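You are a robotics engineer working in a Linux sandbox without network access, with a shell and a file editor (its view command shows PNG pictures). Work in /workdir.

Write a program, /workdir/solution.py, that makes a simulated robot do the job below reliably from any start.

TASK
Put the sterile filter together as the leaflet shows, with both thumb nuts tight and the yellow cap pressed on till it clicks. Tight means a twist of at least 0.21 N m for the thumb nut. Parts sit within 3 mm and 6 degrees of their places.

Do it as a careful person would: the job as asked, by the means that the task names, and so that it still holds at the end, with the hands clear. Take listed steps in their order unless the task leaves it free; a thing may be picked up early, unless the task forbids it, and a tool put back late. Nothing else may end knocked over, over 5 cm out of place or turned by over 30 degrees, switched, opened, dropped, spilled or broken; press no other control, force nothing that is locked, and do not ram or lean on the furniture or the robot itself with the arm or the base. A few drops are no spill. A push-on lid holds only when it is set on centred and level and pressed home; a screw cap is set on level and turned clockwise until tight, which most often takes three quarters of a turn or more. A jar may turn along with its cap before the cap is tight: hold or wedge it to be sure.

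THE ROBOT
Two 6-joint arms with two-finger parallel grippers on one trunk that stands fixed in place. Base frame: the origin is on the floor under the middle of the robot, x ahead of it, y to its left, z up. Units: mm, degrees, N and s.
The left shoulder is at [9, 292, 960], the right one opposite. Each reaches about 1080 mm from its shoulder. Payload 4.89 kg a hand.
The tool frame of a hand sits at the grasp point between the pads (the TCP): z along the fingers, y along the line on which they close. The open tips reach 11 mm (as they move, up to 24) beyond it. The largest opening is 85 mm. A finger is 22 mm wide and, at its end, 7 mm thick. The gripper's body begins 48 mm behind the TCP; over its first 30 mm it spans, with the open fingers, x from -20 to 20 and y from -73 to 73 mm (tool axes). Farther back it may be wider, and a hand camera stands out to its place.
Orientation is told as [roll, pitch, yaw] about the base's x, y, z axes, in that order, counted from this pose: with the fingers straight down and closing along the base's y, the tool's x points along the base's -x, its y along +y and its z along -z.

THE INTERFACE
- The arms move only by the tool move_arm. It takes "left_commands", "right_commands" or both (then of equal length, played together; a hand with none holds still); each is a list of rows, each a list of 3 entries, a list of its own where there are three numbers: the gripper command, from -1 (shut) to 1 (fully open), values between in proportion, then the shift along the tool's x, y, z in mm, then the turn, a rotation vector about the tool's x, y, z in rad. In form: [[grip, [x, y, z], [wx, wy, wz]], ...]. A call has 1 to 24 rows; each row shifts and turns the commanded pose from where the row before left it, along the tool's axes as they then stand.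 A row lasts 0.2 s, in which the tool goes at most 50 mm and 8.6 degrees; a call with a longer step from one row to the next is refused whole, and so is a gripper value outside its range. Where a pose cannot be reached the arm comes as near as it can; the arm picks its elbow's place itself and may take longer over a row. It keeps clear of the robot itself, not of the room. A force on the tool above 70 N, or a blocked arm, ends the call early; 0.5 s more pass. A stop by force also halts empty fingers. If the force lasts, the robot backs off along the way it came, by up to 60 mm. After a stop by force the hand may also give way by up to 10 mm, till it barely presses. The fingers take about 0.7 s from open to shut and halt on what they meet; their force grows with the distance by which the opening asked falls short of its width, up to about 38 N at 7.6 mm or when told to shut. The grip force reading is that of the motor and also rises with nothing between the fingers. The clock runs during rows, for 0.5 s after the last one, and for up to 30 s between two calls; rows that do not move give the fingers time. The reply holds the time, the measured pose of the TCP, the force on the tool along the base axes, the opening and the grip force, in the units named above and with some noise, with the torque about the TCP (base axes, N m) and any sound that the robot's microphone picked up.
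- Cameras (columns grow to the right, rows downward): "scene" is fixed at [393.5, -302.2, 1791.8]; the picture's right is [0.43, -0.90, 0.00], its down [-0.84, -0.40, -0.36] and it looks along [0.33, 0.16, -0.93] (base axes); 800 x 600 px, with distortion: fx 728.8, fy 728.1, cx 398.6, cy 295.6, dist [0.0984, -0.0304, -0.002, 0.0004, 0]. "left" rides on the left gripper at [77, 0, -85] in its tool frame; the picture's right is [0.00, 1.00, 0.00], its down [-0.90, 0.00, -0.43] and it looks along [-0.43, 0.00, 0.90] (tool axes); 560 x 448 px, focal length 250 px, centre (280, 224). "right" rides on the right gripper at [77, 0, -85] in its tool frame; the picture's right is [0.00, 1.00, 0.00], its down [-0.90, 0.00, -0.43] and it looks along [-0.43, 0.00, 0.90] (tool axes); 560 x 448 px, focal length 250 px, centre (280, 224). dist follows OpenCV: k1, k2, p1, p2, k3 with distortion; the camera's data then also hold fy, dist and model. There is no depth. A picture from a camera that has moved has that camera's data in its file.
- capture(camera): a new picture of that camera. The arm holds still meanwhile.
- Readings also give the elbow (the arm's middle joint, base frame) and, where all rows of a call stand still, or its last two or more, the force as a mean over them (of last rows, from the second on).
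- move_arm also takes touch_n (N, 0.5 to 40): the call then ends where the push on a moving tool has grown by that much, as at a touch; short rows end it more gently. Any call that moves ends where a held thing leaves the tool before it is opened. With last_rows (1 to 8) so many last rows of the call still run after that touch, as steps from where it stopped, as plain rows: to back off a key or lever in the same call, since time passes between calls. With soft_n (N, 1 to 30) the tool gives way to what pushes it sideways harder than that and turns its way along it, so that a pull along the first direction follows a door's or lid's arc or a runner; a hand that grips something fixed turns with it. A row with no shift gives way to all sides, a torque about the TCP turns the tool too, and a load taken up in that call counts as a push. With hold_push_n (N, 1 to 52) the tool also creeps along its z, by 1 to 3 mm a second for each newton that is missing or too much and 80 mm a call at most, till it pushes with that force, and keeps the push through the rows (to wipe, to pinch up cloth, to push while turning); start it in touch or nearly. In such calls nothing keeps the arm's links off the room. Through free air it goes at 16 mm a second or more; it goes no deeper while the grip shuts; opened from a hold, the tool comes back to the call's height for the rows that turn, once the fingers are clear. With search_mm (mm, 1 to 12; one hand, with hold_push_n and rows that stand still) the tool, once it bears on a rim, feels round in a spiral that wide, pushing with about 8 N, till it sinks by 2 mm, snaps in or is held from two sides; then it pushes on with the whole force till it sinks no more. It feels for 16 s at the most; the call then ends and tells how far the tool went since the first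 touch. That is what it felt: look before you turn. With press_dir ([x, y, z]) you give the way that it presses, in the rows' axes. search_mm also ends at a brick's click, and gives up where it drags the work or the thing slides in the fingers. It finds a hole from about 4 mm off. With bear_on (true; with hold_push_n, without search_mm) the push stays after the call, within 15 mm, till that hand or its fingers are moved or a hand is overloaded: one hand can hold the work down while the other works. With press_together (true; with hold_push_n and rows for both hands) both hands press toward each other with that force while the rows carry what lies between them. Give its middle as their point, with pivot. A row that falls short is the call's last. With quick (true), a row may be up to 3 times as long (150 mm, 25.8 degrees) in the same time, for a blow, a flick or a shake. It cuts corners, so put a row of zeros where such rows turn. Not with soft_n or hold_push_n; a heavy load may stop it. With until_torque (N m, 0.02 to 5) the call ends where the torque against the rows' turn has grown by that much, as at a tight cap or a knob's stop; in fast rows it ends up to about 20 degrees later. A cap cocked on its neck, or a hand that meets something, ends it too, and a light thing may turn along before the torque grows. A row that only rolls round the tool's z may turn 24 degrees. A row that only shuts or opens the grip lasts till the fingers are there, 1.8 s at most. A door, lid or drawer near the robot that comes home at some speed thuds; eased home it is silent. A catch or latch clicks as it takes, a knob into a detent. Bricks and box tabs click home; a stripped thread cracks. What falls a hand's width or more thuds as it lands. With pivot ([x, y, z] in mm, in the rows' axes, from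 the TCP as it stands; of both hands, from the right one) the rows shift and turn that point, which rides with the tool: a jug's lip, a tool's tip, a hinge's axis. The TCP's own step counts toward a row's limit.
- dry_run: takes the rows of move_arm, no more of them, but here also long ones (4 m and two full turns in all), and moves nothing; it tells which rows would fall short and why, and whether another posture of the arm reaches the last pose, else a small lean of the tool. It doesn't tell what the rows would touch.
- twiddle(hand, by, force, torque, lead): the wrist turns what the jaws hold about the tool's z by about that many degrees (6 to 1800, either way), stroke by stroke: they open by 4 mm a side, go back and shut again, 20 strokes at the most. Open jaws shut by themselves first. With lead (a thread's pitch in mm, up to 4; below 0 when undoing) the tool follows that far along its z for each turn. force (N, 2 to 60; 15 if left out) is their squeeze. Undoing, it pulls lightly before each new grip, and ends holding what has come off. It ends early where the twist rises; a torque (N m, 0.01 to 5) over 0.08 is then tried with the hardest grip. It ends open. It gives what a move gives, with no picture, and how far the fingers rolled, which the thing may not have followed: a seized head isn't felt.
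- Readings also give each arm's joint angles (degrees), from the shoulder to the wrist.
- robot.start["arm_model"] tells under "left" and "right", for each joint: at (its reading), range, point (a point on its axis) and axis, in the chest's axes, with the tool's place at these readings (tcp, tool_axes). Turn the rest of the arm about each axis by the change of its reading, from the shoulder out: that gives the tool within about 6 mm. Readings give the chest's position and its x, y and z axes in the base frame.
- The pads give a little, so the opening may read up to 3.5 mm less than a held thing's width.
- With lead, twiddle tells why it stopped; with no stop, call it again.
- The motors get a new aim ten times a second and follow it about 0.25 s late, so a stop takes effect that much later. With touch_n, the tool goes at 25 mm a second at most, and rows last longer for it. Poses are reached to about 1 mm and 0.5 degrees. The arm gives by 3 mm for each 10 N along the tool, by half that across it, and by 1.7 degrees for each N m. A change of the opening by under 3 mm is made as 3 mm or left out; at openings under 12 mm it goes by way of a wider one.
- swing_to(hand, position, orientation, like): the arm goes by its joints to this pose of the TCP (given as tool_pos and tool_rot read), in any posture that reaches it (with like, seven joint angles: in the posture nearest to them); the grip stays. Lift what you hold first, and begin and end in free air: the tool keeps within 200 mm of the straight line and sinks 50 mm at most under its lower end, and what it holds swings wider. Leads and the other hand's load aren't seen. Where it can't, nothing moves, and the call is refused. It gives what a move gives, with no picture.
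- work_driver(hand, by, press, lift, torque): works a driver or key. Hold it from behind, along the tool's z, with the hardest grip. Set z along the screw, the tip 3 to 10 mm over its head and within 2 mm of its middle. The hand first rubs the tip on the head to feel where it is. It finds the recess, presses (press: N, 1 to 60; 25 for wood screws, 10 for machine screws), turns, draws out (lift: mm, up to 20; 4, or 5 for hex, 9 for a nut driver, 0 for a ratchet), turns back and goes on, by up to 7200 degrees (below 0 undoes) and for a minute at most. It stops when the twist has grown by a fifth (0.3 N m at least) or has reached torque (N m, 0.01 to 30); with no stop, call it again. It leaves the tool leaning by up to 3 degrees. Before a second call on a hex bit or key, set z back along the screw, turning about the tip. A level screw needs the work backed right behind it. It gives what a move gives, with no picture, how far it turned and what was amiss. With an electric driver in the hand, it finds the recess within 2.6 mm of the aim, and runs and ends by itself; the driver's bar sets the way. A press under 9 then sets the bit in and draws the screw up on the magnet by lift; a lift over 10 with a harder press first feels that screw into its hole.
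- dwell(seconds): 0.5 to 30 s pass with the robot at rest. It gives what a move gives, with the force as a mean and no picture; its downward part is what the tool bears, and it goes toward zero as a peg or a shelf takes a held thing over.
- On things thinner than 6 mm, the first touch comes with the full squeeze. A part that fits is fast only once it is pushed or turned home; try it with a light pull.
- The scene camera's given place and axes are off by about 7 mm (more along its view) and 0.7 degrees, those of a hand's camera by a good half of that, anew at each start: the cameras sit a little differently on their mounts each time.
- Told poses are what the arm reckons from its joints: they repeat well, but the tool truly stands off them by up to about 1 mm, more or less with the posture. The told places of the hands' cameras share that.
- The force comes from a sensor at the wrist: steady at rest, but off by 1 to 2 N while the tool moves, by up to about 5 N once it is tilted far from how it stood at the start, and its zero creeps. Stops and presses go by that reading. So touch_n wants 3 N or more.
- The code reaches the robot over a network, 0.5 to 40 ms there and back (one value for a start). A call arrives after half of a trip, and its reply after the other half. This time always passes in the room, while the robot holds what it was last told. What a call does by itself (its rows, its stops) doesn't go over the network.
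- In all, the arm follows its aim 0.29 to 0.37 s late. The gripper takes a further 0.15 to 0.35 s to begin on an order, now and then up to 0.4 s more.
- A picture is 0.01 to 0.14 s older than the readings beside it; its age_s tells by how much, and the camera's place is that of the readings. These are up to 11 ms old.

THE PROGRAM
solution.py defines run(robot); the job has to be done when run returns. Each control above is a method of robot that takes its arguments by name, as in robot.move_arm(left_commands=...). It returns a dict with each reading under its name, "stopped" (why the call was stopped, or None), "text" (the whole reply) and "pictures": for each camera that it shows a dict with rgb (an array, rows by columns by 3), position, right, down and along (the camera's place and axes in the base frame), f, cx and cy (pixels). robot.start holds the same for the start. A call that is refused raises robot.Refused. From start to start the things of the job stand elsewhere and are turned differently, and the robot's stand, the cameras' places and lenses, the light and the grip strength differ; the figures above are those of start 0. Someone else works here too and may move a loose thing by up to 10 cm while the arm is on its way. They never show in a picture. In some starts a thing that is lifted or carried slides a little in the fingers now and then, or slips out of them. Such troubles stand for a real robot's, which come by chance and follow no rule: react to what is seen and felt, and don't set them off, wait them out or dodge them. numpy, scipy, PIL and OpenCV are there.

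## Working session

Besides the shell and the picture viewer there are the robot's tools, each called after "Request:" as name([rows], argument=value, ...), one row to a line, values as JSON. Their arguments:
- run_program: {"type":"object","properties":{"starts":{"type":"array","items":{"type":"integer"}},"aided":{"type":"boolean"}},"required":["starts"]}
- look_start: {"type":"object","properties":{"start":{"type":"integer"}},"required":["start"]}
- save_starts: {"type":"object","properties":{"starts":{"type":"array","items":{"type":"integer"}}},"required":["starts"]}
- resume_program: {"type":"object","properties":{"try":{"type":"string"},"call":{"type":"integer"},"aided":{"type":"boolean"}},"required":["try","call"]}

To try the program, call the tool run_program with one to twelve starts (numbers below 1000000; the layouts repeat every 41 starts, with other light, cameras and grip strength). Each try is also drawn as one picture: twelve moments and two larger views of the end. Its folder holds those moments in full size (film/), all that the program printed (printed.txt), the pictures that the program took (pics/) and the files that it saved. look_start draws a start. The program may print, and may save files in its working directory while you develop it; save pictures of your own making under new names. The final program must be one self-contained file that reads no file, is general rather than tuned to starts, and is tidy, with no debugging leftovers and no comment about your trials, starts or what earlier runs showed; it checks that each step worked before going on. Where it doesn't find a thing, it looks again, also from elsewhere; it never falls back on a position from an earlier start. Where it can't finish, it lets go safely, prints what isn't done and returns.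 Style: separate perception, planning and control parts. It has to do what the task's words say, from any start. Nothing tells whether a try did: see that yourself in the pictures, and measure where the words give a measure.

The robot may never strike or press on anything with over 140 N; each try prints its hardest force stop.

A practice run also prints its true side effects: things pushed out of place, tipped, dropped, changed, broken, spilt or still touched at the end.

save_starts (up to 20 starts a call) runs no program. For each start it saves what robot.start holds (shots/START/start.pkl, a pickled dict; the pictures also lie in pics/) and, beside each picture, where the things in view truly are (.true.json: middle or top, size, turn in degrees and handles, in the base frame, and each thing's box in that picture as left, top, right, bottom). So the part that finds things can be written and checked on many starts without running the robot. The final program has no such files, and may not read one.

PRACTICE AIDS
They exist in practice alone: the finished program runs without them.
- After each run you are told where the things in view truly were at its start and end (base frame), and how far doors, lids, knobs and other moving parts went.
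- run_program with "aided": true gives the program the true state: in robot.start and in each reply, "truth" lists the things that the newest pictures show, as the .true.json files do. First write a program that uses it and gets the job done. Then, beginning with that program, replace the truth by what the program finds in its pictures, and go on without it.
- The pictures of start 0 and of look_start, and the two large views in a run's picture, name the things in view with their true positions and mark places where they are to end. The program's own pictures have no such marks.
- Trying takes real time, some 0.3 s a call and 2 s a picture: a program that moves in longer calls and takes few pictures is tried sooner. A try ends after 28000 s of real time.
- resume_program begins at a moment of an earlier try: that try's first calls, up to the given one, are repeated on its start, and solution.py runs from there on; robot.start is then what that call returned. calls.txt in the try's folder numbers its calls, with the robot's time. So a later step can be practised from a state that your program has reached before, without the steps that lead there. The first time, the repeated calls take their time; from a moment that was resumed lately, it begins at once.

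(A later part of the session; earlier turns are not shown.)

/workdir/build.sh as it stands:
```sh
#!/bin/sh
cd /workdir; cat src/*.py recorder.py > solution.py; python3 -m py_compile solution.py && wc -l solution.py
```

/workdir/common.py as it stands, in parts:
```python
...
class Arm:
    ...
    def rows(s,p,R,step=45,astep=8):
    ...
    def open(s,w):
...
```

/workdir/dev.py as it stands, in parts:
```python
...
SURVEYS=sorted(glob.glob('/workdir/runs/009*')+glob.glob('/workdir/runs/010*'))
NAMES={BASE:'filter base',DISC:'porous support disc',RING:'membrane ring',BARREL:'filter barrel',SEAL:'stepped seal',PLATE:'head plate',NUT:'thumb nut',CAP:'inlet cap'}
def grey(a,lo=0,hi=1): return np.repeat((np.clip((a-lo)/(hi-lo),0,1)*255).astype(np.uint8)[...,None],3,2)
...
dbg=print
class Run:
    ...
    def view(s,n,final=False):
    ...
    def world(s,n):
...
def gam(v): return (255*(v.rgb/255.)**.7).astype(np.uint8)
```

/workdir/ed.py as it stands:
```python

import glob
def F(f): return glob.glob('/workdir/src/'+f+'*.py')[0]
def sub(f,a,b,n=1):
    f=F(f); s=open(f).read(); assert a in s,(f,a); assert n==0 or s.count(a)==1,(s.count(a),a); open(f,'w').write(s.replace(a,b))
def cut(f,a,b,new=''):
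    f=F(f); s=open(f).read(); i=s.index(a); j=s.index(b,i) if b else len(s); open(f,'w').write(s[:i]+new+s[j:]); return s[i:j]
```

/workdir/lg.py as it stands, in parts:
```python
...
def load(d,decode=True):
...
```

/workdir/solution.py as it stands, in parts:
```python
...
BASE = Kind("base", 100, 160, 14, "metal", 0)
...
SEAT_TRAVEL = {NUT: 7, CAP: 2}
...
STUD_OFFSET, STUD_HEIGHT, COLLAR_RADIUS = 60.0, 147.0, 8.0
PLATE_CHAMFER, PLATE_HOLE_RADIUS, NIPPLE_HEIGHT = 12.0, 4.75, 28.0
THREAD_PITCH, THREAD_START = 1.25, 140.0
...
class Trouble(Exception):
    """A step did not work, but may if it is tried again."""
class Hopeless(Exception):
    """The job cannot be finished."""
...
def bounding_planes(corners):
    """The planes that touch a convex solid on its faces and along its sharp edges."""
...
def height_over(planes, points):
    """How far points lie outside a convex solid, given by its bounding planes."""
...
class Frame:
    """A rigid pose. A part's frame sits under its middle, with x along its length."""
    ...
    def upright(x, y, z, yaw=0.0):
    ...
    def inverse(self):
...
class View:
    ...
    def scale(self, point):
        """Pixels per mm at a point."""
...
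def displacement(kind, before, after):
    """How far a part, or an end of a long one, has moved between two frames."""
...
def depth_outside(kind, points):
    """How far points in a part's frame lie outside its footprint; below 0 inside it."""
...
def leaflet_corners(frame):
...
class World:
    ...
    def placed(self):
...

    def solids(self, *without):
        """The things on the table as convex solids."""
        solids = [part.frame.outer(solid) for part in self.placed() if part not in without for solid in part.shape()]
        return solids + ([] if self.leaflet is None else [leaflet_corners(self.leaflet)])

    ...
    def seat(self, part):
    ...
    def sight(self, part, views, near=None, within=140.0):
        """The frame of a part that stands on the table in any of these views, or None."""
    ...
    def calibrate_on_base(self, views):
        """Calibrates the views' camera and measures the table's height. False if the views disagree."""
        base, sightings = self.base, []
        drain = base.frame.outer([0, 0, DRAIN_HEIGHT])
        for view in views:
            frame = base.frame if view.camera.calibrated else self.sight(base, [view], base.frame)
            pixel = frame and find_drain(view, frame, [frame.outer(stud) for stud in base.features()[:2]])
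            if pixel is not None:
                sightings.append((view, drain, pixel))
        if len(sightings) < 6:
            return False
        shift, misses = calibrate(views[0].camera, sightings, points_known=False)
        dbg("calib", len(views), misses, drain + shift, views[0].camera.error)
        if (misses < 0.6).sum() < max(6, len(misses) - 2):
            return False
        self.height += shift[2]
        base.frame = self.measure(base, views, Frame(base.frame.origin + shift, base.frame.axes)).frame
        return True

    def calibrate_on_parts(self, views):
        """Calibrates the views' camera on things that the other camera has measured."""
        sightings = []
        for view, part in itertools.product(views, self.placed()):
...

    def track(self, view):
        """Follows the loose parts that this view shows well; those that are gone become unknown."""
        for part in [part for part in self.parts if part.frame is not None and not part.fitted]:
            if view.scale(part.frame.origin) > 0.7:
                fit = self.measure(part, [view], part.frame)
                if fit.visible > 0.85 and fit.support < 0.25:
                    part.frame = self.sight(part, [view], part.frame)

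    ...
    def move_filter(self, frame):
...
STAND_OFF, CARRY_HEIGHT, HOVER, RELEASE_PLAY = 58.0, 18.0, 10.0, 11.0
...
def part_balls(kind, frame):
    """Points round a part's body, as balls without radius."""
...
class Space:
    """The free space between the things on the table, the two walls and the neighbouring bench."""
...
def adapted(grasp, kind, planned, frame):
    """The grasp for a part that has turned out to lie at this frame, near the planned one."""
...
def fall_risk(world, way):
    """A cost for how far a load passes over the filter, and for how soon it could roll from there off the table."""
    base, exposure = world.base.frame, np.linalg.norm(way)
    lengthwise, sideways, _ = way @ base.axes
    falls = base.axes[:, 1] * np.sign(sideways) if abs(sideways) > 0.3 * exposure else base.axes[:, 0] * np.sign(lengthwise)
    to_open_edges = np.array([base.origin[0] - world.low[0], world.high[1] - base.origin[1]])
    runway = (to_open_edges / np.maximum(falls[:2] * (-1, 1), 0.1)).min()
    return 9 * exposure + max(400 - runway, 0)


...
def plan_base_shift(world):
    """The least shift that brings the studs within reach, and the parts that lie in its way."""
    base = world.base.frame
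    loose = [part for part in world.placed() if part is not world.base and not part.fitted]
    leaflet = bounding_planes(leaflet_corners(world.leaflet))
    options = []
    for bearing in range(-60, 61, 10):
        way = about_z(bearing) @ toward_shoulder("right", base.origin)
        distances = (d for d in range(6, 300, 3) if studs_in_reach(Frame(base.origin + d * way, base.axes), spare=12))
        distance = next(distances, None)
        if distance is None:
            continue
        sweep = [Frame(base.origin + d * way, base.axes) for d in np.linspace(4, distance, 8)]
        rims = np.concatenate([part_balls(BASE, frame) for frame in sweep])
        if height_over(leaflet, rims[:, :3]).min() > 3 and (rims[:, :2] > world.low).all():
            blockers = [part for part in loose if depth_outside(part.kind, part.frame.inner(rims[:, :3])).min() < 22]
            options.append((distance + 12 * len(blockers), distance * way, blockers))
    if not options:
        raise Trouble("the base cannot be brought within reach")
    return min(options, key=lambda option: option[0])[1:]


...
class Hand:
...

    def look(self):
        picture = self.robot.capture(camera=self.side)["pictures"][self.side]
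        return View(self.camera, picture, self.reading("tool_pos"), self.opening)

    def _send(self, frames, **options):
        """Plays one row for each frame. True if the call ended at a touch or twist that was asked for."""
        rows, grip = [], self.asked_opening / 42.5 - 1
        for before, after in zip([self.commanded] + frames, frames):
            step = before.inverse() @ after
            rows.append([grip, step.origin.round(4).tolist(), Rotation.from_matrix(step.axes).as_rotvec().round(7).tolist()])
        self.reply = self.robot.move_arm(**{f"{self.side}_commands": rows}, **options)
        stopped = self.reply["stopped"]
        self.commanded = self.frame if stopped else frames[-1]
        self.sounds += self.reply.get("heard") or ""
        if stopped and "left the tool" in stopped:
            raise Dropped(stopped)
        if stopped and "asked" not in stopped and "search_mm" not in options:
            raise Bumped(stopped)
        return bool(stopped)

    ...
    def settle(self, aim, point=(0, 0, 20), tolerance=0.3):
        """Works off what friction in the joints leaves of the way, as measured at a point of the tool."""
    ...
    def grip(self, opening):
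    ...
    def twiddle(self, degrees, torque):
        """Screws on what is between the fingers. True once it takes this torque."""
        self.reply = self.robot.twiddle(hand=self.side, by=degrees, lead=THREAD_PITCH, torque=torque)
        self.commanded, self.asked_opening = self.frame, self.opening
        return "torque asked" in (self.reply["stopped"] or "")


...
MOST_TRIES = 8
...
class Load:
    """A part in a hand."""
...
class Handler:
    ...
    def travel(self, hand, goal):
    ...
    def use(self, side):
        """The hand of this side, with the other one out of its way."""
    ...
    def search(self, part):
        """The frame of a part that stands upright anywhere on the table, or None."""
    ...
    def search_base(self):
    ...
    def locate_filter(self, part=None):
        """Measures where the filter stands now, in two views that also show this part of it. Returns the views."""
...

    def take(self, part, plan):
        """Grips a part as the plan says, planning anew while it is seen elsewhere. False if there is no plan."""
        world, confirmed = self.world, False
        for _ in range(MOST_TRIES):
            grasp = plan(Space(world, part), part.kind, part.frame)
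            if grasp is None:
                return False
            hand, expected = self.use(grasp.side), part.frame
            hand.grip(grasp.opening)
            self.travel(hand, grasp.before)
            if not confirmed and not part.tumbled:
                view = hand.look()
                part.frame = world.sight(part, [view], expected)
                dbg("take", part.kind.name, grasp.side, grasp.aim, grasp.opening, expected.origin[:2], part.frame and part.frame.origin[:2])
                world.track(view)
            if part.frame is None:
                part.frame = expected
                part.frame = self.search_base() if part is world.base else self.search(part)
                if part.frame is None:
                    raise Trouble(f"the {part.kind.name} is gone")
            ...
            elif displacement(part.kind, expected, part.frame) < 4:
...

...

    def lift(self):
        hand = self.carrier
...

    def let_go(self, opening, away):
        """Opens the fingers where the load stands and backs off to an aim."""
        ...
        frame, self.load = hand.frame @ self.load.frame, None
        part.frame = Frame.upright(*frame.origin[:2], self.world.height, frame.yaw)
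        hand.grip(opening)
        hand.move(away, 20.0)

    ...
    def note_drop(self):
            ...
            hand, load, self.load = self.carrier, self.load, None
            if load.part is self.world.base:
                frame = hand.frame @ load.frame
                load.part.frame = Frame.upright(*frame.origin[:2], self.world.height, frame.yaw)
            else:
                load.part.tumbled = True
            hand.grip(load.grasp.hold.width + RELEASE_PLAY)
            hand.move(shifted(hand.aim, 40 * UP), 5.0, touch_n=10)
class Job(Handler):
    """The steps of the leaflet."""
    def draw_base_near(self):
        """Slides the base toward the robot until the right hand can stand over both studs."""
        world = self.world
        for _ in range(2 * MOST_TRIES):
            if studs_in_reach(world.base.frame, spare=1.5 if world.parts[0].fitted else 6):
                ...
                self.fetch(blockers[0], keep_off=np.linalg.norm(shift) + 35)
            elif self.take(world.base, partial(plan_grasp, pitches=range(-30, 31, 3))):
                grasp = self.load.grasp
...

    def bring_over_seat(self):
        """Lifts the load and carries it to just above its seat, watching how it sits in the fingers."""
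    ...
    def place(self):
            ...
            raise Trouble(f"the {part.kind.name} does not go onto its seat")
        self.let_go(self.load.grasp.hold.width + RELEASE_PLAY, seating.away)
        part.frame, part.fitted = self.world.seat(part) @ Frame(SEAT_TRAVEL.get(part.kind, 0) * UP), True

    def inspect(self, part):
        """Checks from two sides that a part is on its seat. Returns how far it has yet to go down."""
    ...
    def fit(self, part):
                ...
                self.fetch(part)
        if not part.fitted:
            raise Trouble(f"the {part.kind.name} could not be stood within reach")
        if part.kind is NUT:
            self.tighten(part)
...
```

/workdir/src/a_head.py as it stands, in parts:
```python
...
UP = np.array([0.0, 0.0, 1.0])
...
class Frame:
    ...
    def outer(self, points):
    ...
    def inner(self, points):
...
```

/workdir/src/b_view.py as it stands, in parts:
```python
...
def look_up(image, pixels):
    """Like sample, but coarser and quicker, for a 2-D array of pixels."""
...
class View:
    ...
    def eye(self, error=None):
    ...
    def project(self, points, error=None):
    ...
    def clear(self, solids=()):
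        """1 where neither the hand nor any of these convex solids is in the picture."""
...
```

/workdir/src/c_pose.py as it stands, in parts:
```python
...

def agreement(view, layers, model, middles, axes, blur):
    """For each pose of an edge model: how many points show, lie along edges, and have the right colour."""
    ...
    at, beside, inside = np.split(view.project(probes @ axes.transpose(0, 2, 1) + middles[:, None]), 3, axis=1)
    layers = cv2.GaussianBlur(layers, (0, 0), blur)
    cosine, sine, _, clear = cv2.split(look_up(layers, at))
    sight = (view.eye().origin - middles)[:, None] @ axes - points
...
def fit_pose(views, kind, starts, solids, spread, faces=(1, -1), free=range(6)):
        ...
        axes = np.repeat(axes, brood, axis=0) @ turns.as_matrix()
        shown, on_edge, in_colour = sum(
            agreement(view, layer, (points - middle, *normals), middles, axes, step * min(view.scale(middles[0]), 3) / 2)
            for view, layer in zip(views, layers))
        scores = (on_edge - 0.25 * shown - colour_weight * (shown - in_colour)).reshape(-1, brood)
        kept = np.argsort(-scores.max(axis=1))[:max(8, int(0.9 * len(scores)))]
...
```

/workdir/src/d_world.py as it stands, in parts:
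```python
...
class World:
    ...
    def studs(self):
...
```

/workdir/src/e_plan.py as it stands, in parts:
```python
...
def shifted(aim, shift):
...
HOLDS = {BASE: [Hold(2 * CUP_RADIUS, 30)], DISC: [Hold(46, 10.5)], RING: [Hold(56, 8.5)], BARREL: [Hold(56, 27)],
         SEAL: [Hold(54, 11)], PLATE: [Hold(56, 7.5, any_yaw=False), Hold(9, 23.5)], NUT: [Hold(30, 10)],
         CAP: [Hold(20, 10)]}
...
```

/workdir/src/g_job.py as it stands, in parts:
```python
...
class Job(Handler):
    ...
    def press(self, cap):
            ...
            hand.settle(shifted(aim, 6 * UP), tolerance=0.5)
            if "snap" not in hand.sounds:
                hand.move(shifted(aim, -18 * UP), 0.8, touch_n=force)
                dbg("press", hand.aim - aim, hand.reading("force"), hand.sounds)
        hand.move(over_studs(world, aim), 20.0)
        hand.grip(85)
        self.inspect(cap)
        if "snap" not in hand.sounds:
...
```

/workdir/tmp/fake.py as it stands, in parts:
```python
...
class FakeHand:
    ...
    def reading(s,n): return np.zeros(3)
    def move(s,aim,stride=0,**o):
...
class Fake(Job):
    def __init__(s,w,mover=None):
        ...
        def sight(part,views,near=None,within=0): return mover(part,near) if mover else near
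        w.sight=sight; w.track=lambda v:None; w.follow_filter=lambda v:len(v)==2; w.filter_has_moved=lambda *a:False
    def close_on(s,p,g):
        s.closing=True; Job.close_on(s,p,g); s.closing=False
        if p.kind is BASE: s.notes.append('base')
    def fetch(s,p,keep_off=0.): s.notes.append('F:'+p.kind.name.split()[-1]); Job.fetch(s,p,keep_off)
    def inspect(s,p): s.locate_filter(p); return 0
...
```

```bash
cd /workdir && python3 - <<'EOF'
from ed import *
sub('g_','''            if "snap" not in hand.sounds:
                hand.move(shifted(aim, -18 * UP), 0.8, touch_n=force)
                dbg("press", hand.aim - aim, hand.reading("force"), hand.sounds)
''','''            hand.move(shifted(aim, -18 * UP), 0.8, touch_n=force)
            dbg("press", hand.aim - aim, hand.reading("force"), hand.sounds)
            if "snap" in hand.sounds:
                break
''')
import json,glob
print({(t['name'],t.get('tilt'),tuple(t.get('size',()))) for f in glob.glob('shots/*/pics/000_scene.true.json') for t in json.load(open(f))['things'] if t['name'] in ('filter base','porous support disc','membrane ring','filter barrel','stepped seal','head plate','thumb nut','inlet cap')})
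EOF
cat > tmp/t36.py <<'EOF'
exec(open('/workdir/dev.py').read())
from PIL import Image
ims=[]
for d in ('022_start82','022_start109'):
    R=Run(d); w=R.world(R.ns[-1]); u,s=np.meshgrid(np.linspace(210,-210,800),np.linspace(1,0,566)); P=w.leaflet.outer(np.dstack([s*135,u,s*265])); best=np.zeros(u.shape); im=np.zeros(u.shape+(3,),np.uint8)
    for n in R.ns[:40]:
        if R.st[n]['side']!='right' or R.st[n]['load']: continue
        v=R.view(n,True); px=v.project(P); q=np.sqrt(abs(np.cross(np.gradient(px,axis=0),np.gradient(px,axis=1))))*look_up(v.clear(w.studs()),px)*(v.eye().inner(P)[...,2]>20); m=q>best; best[m]=q[m]; im[m]=look_up(gam(v),px)[m]
    ims.append(im)
Image.fromarray(np.hstack(ims)).save('tmp/a.png')
EOF
python3 tmp/t36.py 2>&1 | tail -1
```

```text
{('stepped seal', 0, (54.0, 54.0, 14.0)), ('porous support disc', 0, (46.0, 46.0, 14.0)), ('membrane ring', 0, (56.0, 56.0, 14.0)), ('inlet cap', 0, (20.0, 20.0, 18.0)), ('filter base', 0, (160.0, 103.0, 147.0)), ('head plate', 0, (148.0, 56.0, 28.0)), ('thumb nut', 0, (30.0, 30.0, 16.0)), ('filter barrel', 0, (56.0, 56.0, 55.0))}
  v=R.view(n,True); px=v.project(P); q=np.sqrt(abs(np.cross(np.gradient(px,axis=0),np.gradient(px,axis=1))))*look_up(v.clear(w.studs()),px)*(v.eye().inner(P)[...,2]>20); m=q>best; best[m]=q[m]; im[m]=look_up(gam(v),px)[m]
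```

View /workdir/tmp/a.png

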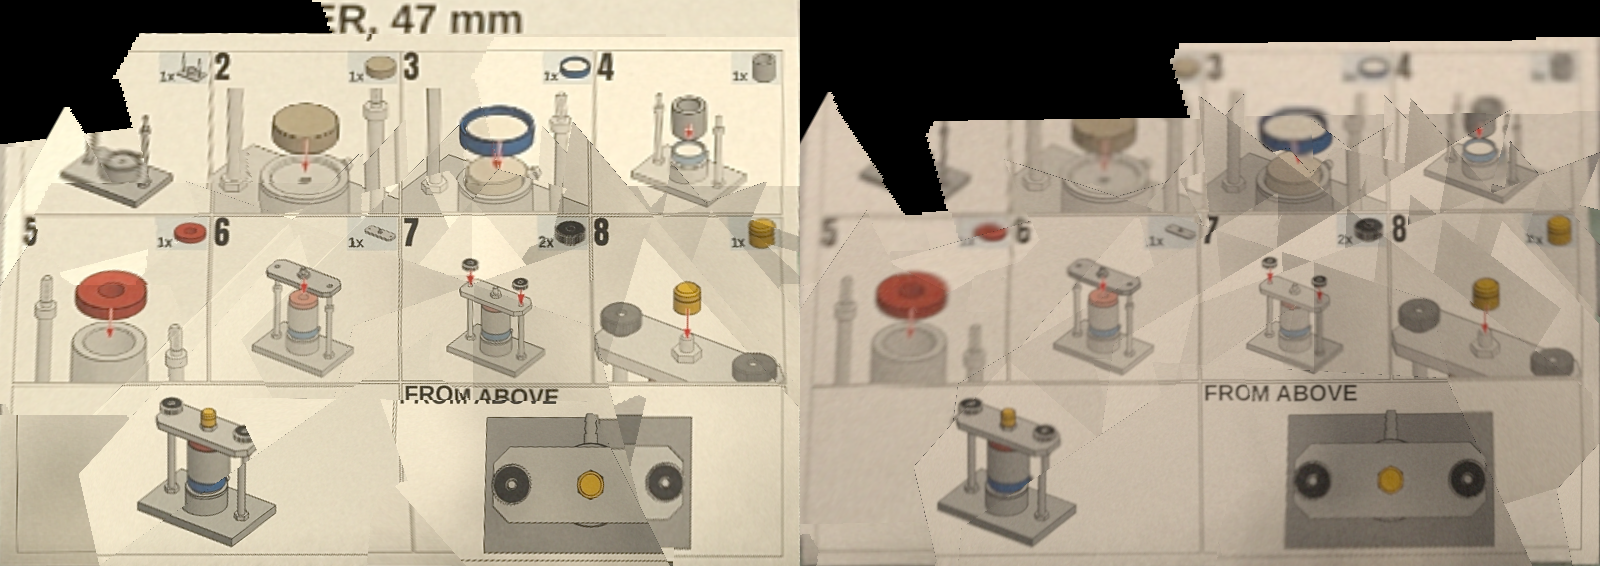

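```bash
cd /workdir && cp -r src bak/src_0900 && python3 - <<'EOF'
from ed import *
cut('g_','    def take(self, part, plan)','    def lift(self)','''    def approach(self, part, plan):
        """Brings a hand before a part, planning anew while it is seen elsewhere. Returns the grasp, or None."""
        world, hard_to_see = self.world, part.tumbled
        for _ in range(MOST_TRIES):
            grasp = plan(Space(world, part), part.kind, part.frame)
            if grasp is None:
                return None
            hand, expected = self.use(grasp.side), part.frame
            hand.grip(grasp.opening)
            self.travel(hand, grasp.before)
            if hard_to_see:
                return grasp
            view = hand.look()
            seen = world.sight(part, [view], expected)
            dbg("take", part.kind.name, grasp.side, grasp.aim, grasp.opening, expected.origin[:2], seen and seen.origin[:2])
            world.track(view, part)
            part.frame = seen or (self.search_base() if part is world.base else self.search(part))
            if part.frame is None:
                raise Trouble(f"the {part.kind.name} is gone")
            if displacement(part.kind, expected, part.frame) < 4:
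                if seen:
                    return adapted(grasp, part.kind, expected, seen)
                hard_to_see = True
        raise Trouble(f"the {part.kind.name} does not stay in one place")

    def close_in(self, grasp):
        """Goes in from before the grasp and grips. False if it met something or the width was wrong, and backed out."""
        hand = self.hands[grasp.side]
        if hand.move(grasp.aim, 5.0, touch_n=7):
            hand.move(shifted(hand.aim, 2 * UP), 2.0)
        else:
            hand.settle(grasp.aim, tolerance=0.6)
        if np.linalg.norm((hand.aim - grasp.aim)[:3]) < 4:
            grasp.reached = hand.frame
            hand.grip(grasp.hold.width - 9)
            dbg("gripped", grasp.side, grasp.aim, grasp.tip_by, hand.opening, hand.reading("grasp_force"))
            if -4 < hand.opening - grasp.hold.width < 1.5:
                return True
            hand.grip(grasp.opening)
        hand.move(grasp.before)
        return False

    def take(self, part, plan):
        """Makes a part the load, gripped as the plan says. False if there is no such grasp."""
        grasp = self.approach(part, plan)
        if grasp is None:
            return False
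        frame, part.frame = part.frame, None
        tool = self.close_in(grasp)
        if tool is None:
            part.tumbled = True
            raise Trouble(f"the {part.kind.name} could not be gripped")
        held = tool.inverse() @ frame
        held.origin[1] -= held.outer(grasp.hold.height * UP)[1]     # the fingers centre it
        self.load = Load(part, grasp, held)
        return True

''')
sub('g_','''        """Goes in from before the grasp and grips. False if it met something or the width was wrong, and backed out."""''','''        """Goes in and grips, and returns the tool's frame. At a touch or a wrong width it backs out instead."""''')
sub('g_','''            grasp.reached = hand.frame
''','''            tool = hand.frame
''')
sub('g_','''                return True
            hand.grip(grasp.opening)
        hand.move(grasp.before)
        return False
''','''                return tool
            hand.grip(grasp.opening)
        hand.move(grasp.before)
        return None
''')
sub('g_','''        part.frame = Frame.upright(*frame.origin[:2], self.world.height, frame.yaw)
        hand.grip(opening)''','''        if not part.fitted:
            part.frame = Frame.upright(*frame.origin[:2], self.world.height, frame.yaw)
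        hand.grip(opening)''')
sub('g_','''            if load.part is self.world.base:
                frame = hand.frame @ load.frame
                load.part.frame = Frame.upright(*frame.origin[:2], self.world.height, frame.yaw)
            else:
                load.part.tumbled = True
''','''            load.part.tumbled = True
''')
cut('g_','            elif self.take(world.base','    def bring_over_seat','''                continue
            grasp = self.approach(world.base, partial(plan_grasp, pitches=range(-30, 31, 3)))
            if grasp is None:
                break
            if self.close_in(grasp):
                with suppress(Trouble):
                    hand.move(shifted(grasp.aim, shift), 4.0, touch_n=25)
                gone = (hand.aim - grasp.aim)[:3] * (1, 1, 0)
                world.move_filter(Frame(gone) @ world.base.frame)
                hand.grip(grasp.opening)
                hand.move(shifted(grasp.before, gone), 20.0)
            self.locate_filter()
        raise Hopeless("the base cannot be brought within reach")

''')
sub('g_','''both studs."""
        world = self.world
        for _ in range(2 * MOST_TRIES):''','''both studs."""
        world, hand = self.world, self.right
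        for _ in range(MOST_TRIES):''')
sub('g_','''        self.let_go(self.load.grasp.hold.width + RELEASE_PLAY, seating.away)
        part.frame, part.fitted = self.world.seat(part) @ Frame(SEAT_TRAVEL.get(part.kind, 0) * UP), True
''','''        part.frame, part.fitted = self.world.seat(part) @ Frame(SEAT_TRAVEL.get(part.kind, 0) * UP), True
        self.let_go(self.load.grasp.hold.width + RELEASE_PLAY, seating.away)
''')
sub('d_','''    def track(self, view):
        """Follows the loose parts that this view shows well; those that are gone become unknown."""
        for part in [part for part in self.parts if part.frame is not None and not part.fitted]:
            if view.scale(part.frame.origin) > 0.7:''','''    def track(self, view, *without):
        """Follows the loose parts that this view shows well; those that are gone become unknown."""
        for part in self.loose():
            if part not in without and view.scale(part.frame.origin) > 0.7:''')
sub('d_','''    def solids(self, *without):''','''    def loose(self):
        return [part for part in self.parts if part.frame is not None and not part.fitted]

    def solids(self, *without):''')
sub('e_','''    loose = [part for part in world.placed() if part is not world.base and not part.fitted]
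    leaflet = bounding_planes(leaflet_corners(world.leaflet))
''','''    fixed = [bounding_planes(solid) for solid in world.solids(*world.placed())]
''')
sub('e_','''        rims = np.concatenate([part_balls(BASE, frame) for frame in sweep])
        if height_over(leaflet, rims[:, :3]).min() > 3 and (rims[:, :2] > world.low).all():
            blockers = [part for part in loose if depth_outside(part.kind, part.frame.inner(rims[:, :3])).min() < 22]
''','''        rims = np.concatenate([part_balls(BASE, frame) for frame in sweep])[:, :3]
        if all(height_over(planes, rims).min() > 3 for planes in fixed) and (rims[:, :2] > world.low).all():
            blockers = [part for part in world.loose() if depth_outside(part.kind, part.frame.inner(rims)).min() < 22]
''')
sub('f_','''    def look(self):
        picture = self.robot.capture(camera=self.side)["pictures"][self.side]
''','''    def _ask(self, control, **arguments):
        try:
            return control(**arguments)
        except self.robot.Refused as refusal:
            raise Trouble(f"the robot refused a call: {refusal}") from refusal

    def look(self):
        picture = self._ask(self.robot.capture, camera=self.side)["pictures"][self.side]
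''')
sub('f_','''            rows.append([grip, step.origin.round(4).tolist(), Rotation.from_matrix(step.axes).as_rotvec().round(7).tolist()])
        self.reply = self.robot.move_arm(**{f"{self.side}_commands": rows}, **options)
''','''            turn = Rotation.from_matrix(step.axes).as_rotvec()
            rows.append([grip, step.origin.round(4).tolist(), turn.round(7).tolist()])
        self.reply = self._ask(self.robot.move_arm, **{f"{self.side}_commands": rows}, **options)
''')
sub('f_','self.robot.twiddle(hand','self._ask(self.robot.twiddle, hand')
sub('a_','PLATE_CHAMFER, PLATE_HOLE_RADIUS, NIPPLE_HEIGHT = 12.0, 4.75, 28.0','PLATE_CHAMFER, NIPPLE_HEIGHT = 12.0, 28.0')
sub('e_','''    falls = base.axes[:, 1] * np.sign(sideways) if abs(sideways) > 0.3 * exposure else base.axes[:, 0] * np.sign(lengthwise)
''','''    falls = base.axes @ ((0, np.sign(sideways), 0) if abs(sideways) > 0.3 * exposure else (np.sign(lengthwise), 0, 0))
''')
EOF
cat > final.sh <<'EOF'
#!/bin/sh
cd /workdir; cat src/*.py | grep -v '^ *dbg(' > solution.py; python3 -m py_compile solution.py && wc -l solution.py; grep -n dbg solution.py; awk 'length>120{print FILENAME": "FNR": "$0}' solution.py
python3 - <<'P'
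import ast,re,builtins
s=open('solution.py').read(); t=ast.parse(s)
names={n.id for n in ast.walk(t) if isinstance(n,ast.Name)}|{n.name for n in ast.walk(t) if isinstance(n,(ast.FunctionDef,ast.ClassDef))}|{n.attr for n in ast.walk(t) if isinstance(n,ast.Attribute) and isinstance(n.ctx,ast.Store)}|{a.asname or a.name for n in ast.walk(t) if isinstance(n,(ast.Import,ast.ImportFrom)) for a in n.names}
print('once:',[n for n in names if len(re.findall(r'\b%s\b'%n,s))<2])
g={}; exec(s,g)
for f in ast.walk(t):
    if isinstance(f,ast.FunctionDef):
        st={n.id for n in ast.walk(f) if isinstance(n,ast.Name) and isinstance(n.ctx,ast.Store)}|{a.arg for a in ast.walk(f) if isinstance(a,ast.arg)}|{n.name for n in ast.walk(f) if isinstance(n,(ast.FunctionDef,ast.ExceptHandler)) and n is not f}
        ld={n.id for n in ast.walk(f) if isinstance(n,ast.Name) and isinstance(n.ctx,ast.Load)}
        if st-ld-{'_','self'}: print('unused',f.name,st-ld-{'_','self'})
        u=ld-st-set(g)-set(dir(builtins))
        if u and f.col_offset<=4 and f.name!='residuals': print('undefined',f.name,u)
P
EOF
chmod +x final.sh; ./final.sh; grep -il "crack" runs/02*/calls.txt; python3 - <<'EOF'
import sys,glob,collections; sys.path.insert(0,'/workdir'); import lg
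c=collections.Counter()
for d in glob.glob('/workdir/runs/022*'):
    for e in lg.load(d,False): c[str(e[3].get('heard'))]+=1
print(c)
EOF
```

```text
1914 solution.py
solution.py: 593:             agreement(view, layer, (points - middle, *normals), middles, axes, step * min(view.scale(middles[0]), 3) / 2)
once: ['__matmul__', 'isinstance', 'run', 'staticmethod', 'dict']
Counter({'None': 4369, 'snap': 12})
```

```bash
cd /workdir && python3 - <<'EOF'
from ed import *
sub('c_pose','''        shown, on_edge, in_colour = sum(
            agreement(view, layer, (points - middle, *normals), middles, axes, step * min(view.scale(middles[0]), 3) / 2)
            for view, layer in zip(views, layers))
''','''        shown, on_edge, in_colour = sum(agreement(view, layer, (points - middle, *normals), middles, axes, step)
                                        for view, layer in zip(views, layers))
''')
sub('c_pose','def agreement(view, layers, model, middles, axes, blur):','def agreement(view, layers, model, middles, axes, slack):')
sub('c_pose','''    layers = cv2.GaussianBlur(layers, (0, 0), blur)
''','''    blur = slack * min(view.scale(middles[0]), 3) / 2
    layers = cv2.GaussianBlur(layers, (0, 0), blur)
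''')
s=open('tmp/fake.py').read()
i=s.index('    def close_on'); j=s.index('    def fetch')
s=s[:i]+'''    def close_in(s,g):
        s.closing=True; r=Job.close_in(s,g); s.closing=False
        if g.hold is HOLDS[BASE][0]: s.notes.append('base')
        return r
'''+s[j:]
open('tmp/fake.py','w').write(s.replace('w.track=lambda v:None','w.track=lambda *v:None'))
EOF
export OMP_NUM_THREADS=1 OPENBLAS_NUM_THREADS=1; python3 tmp/fake.py 0 1 0 12 22 25 1; ./build.sh
```

```text
12/0 [] 15s ['F:plate', 'base', 'F:disc', 'F:seal', 'F:nut']
22/0 [] 9s ['F:plate', 'base', 'F:disc', 'F:nut', 'F:nut']
25/0 [] 15s ['F:plate', 'base', 'F:disc', 'F:barrel', 'F:nut']
1/0 [] 9s ['F:ring', 'F:barrel', 'F:nut', 'F:nut']
1969 solution.py
```

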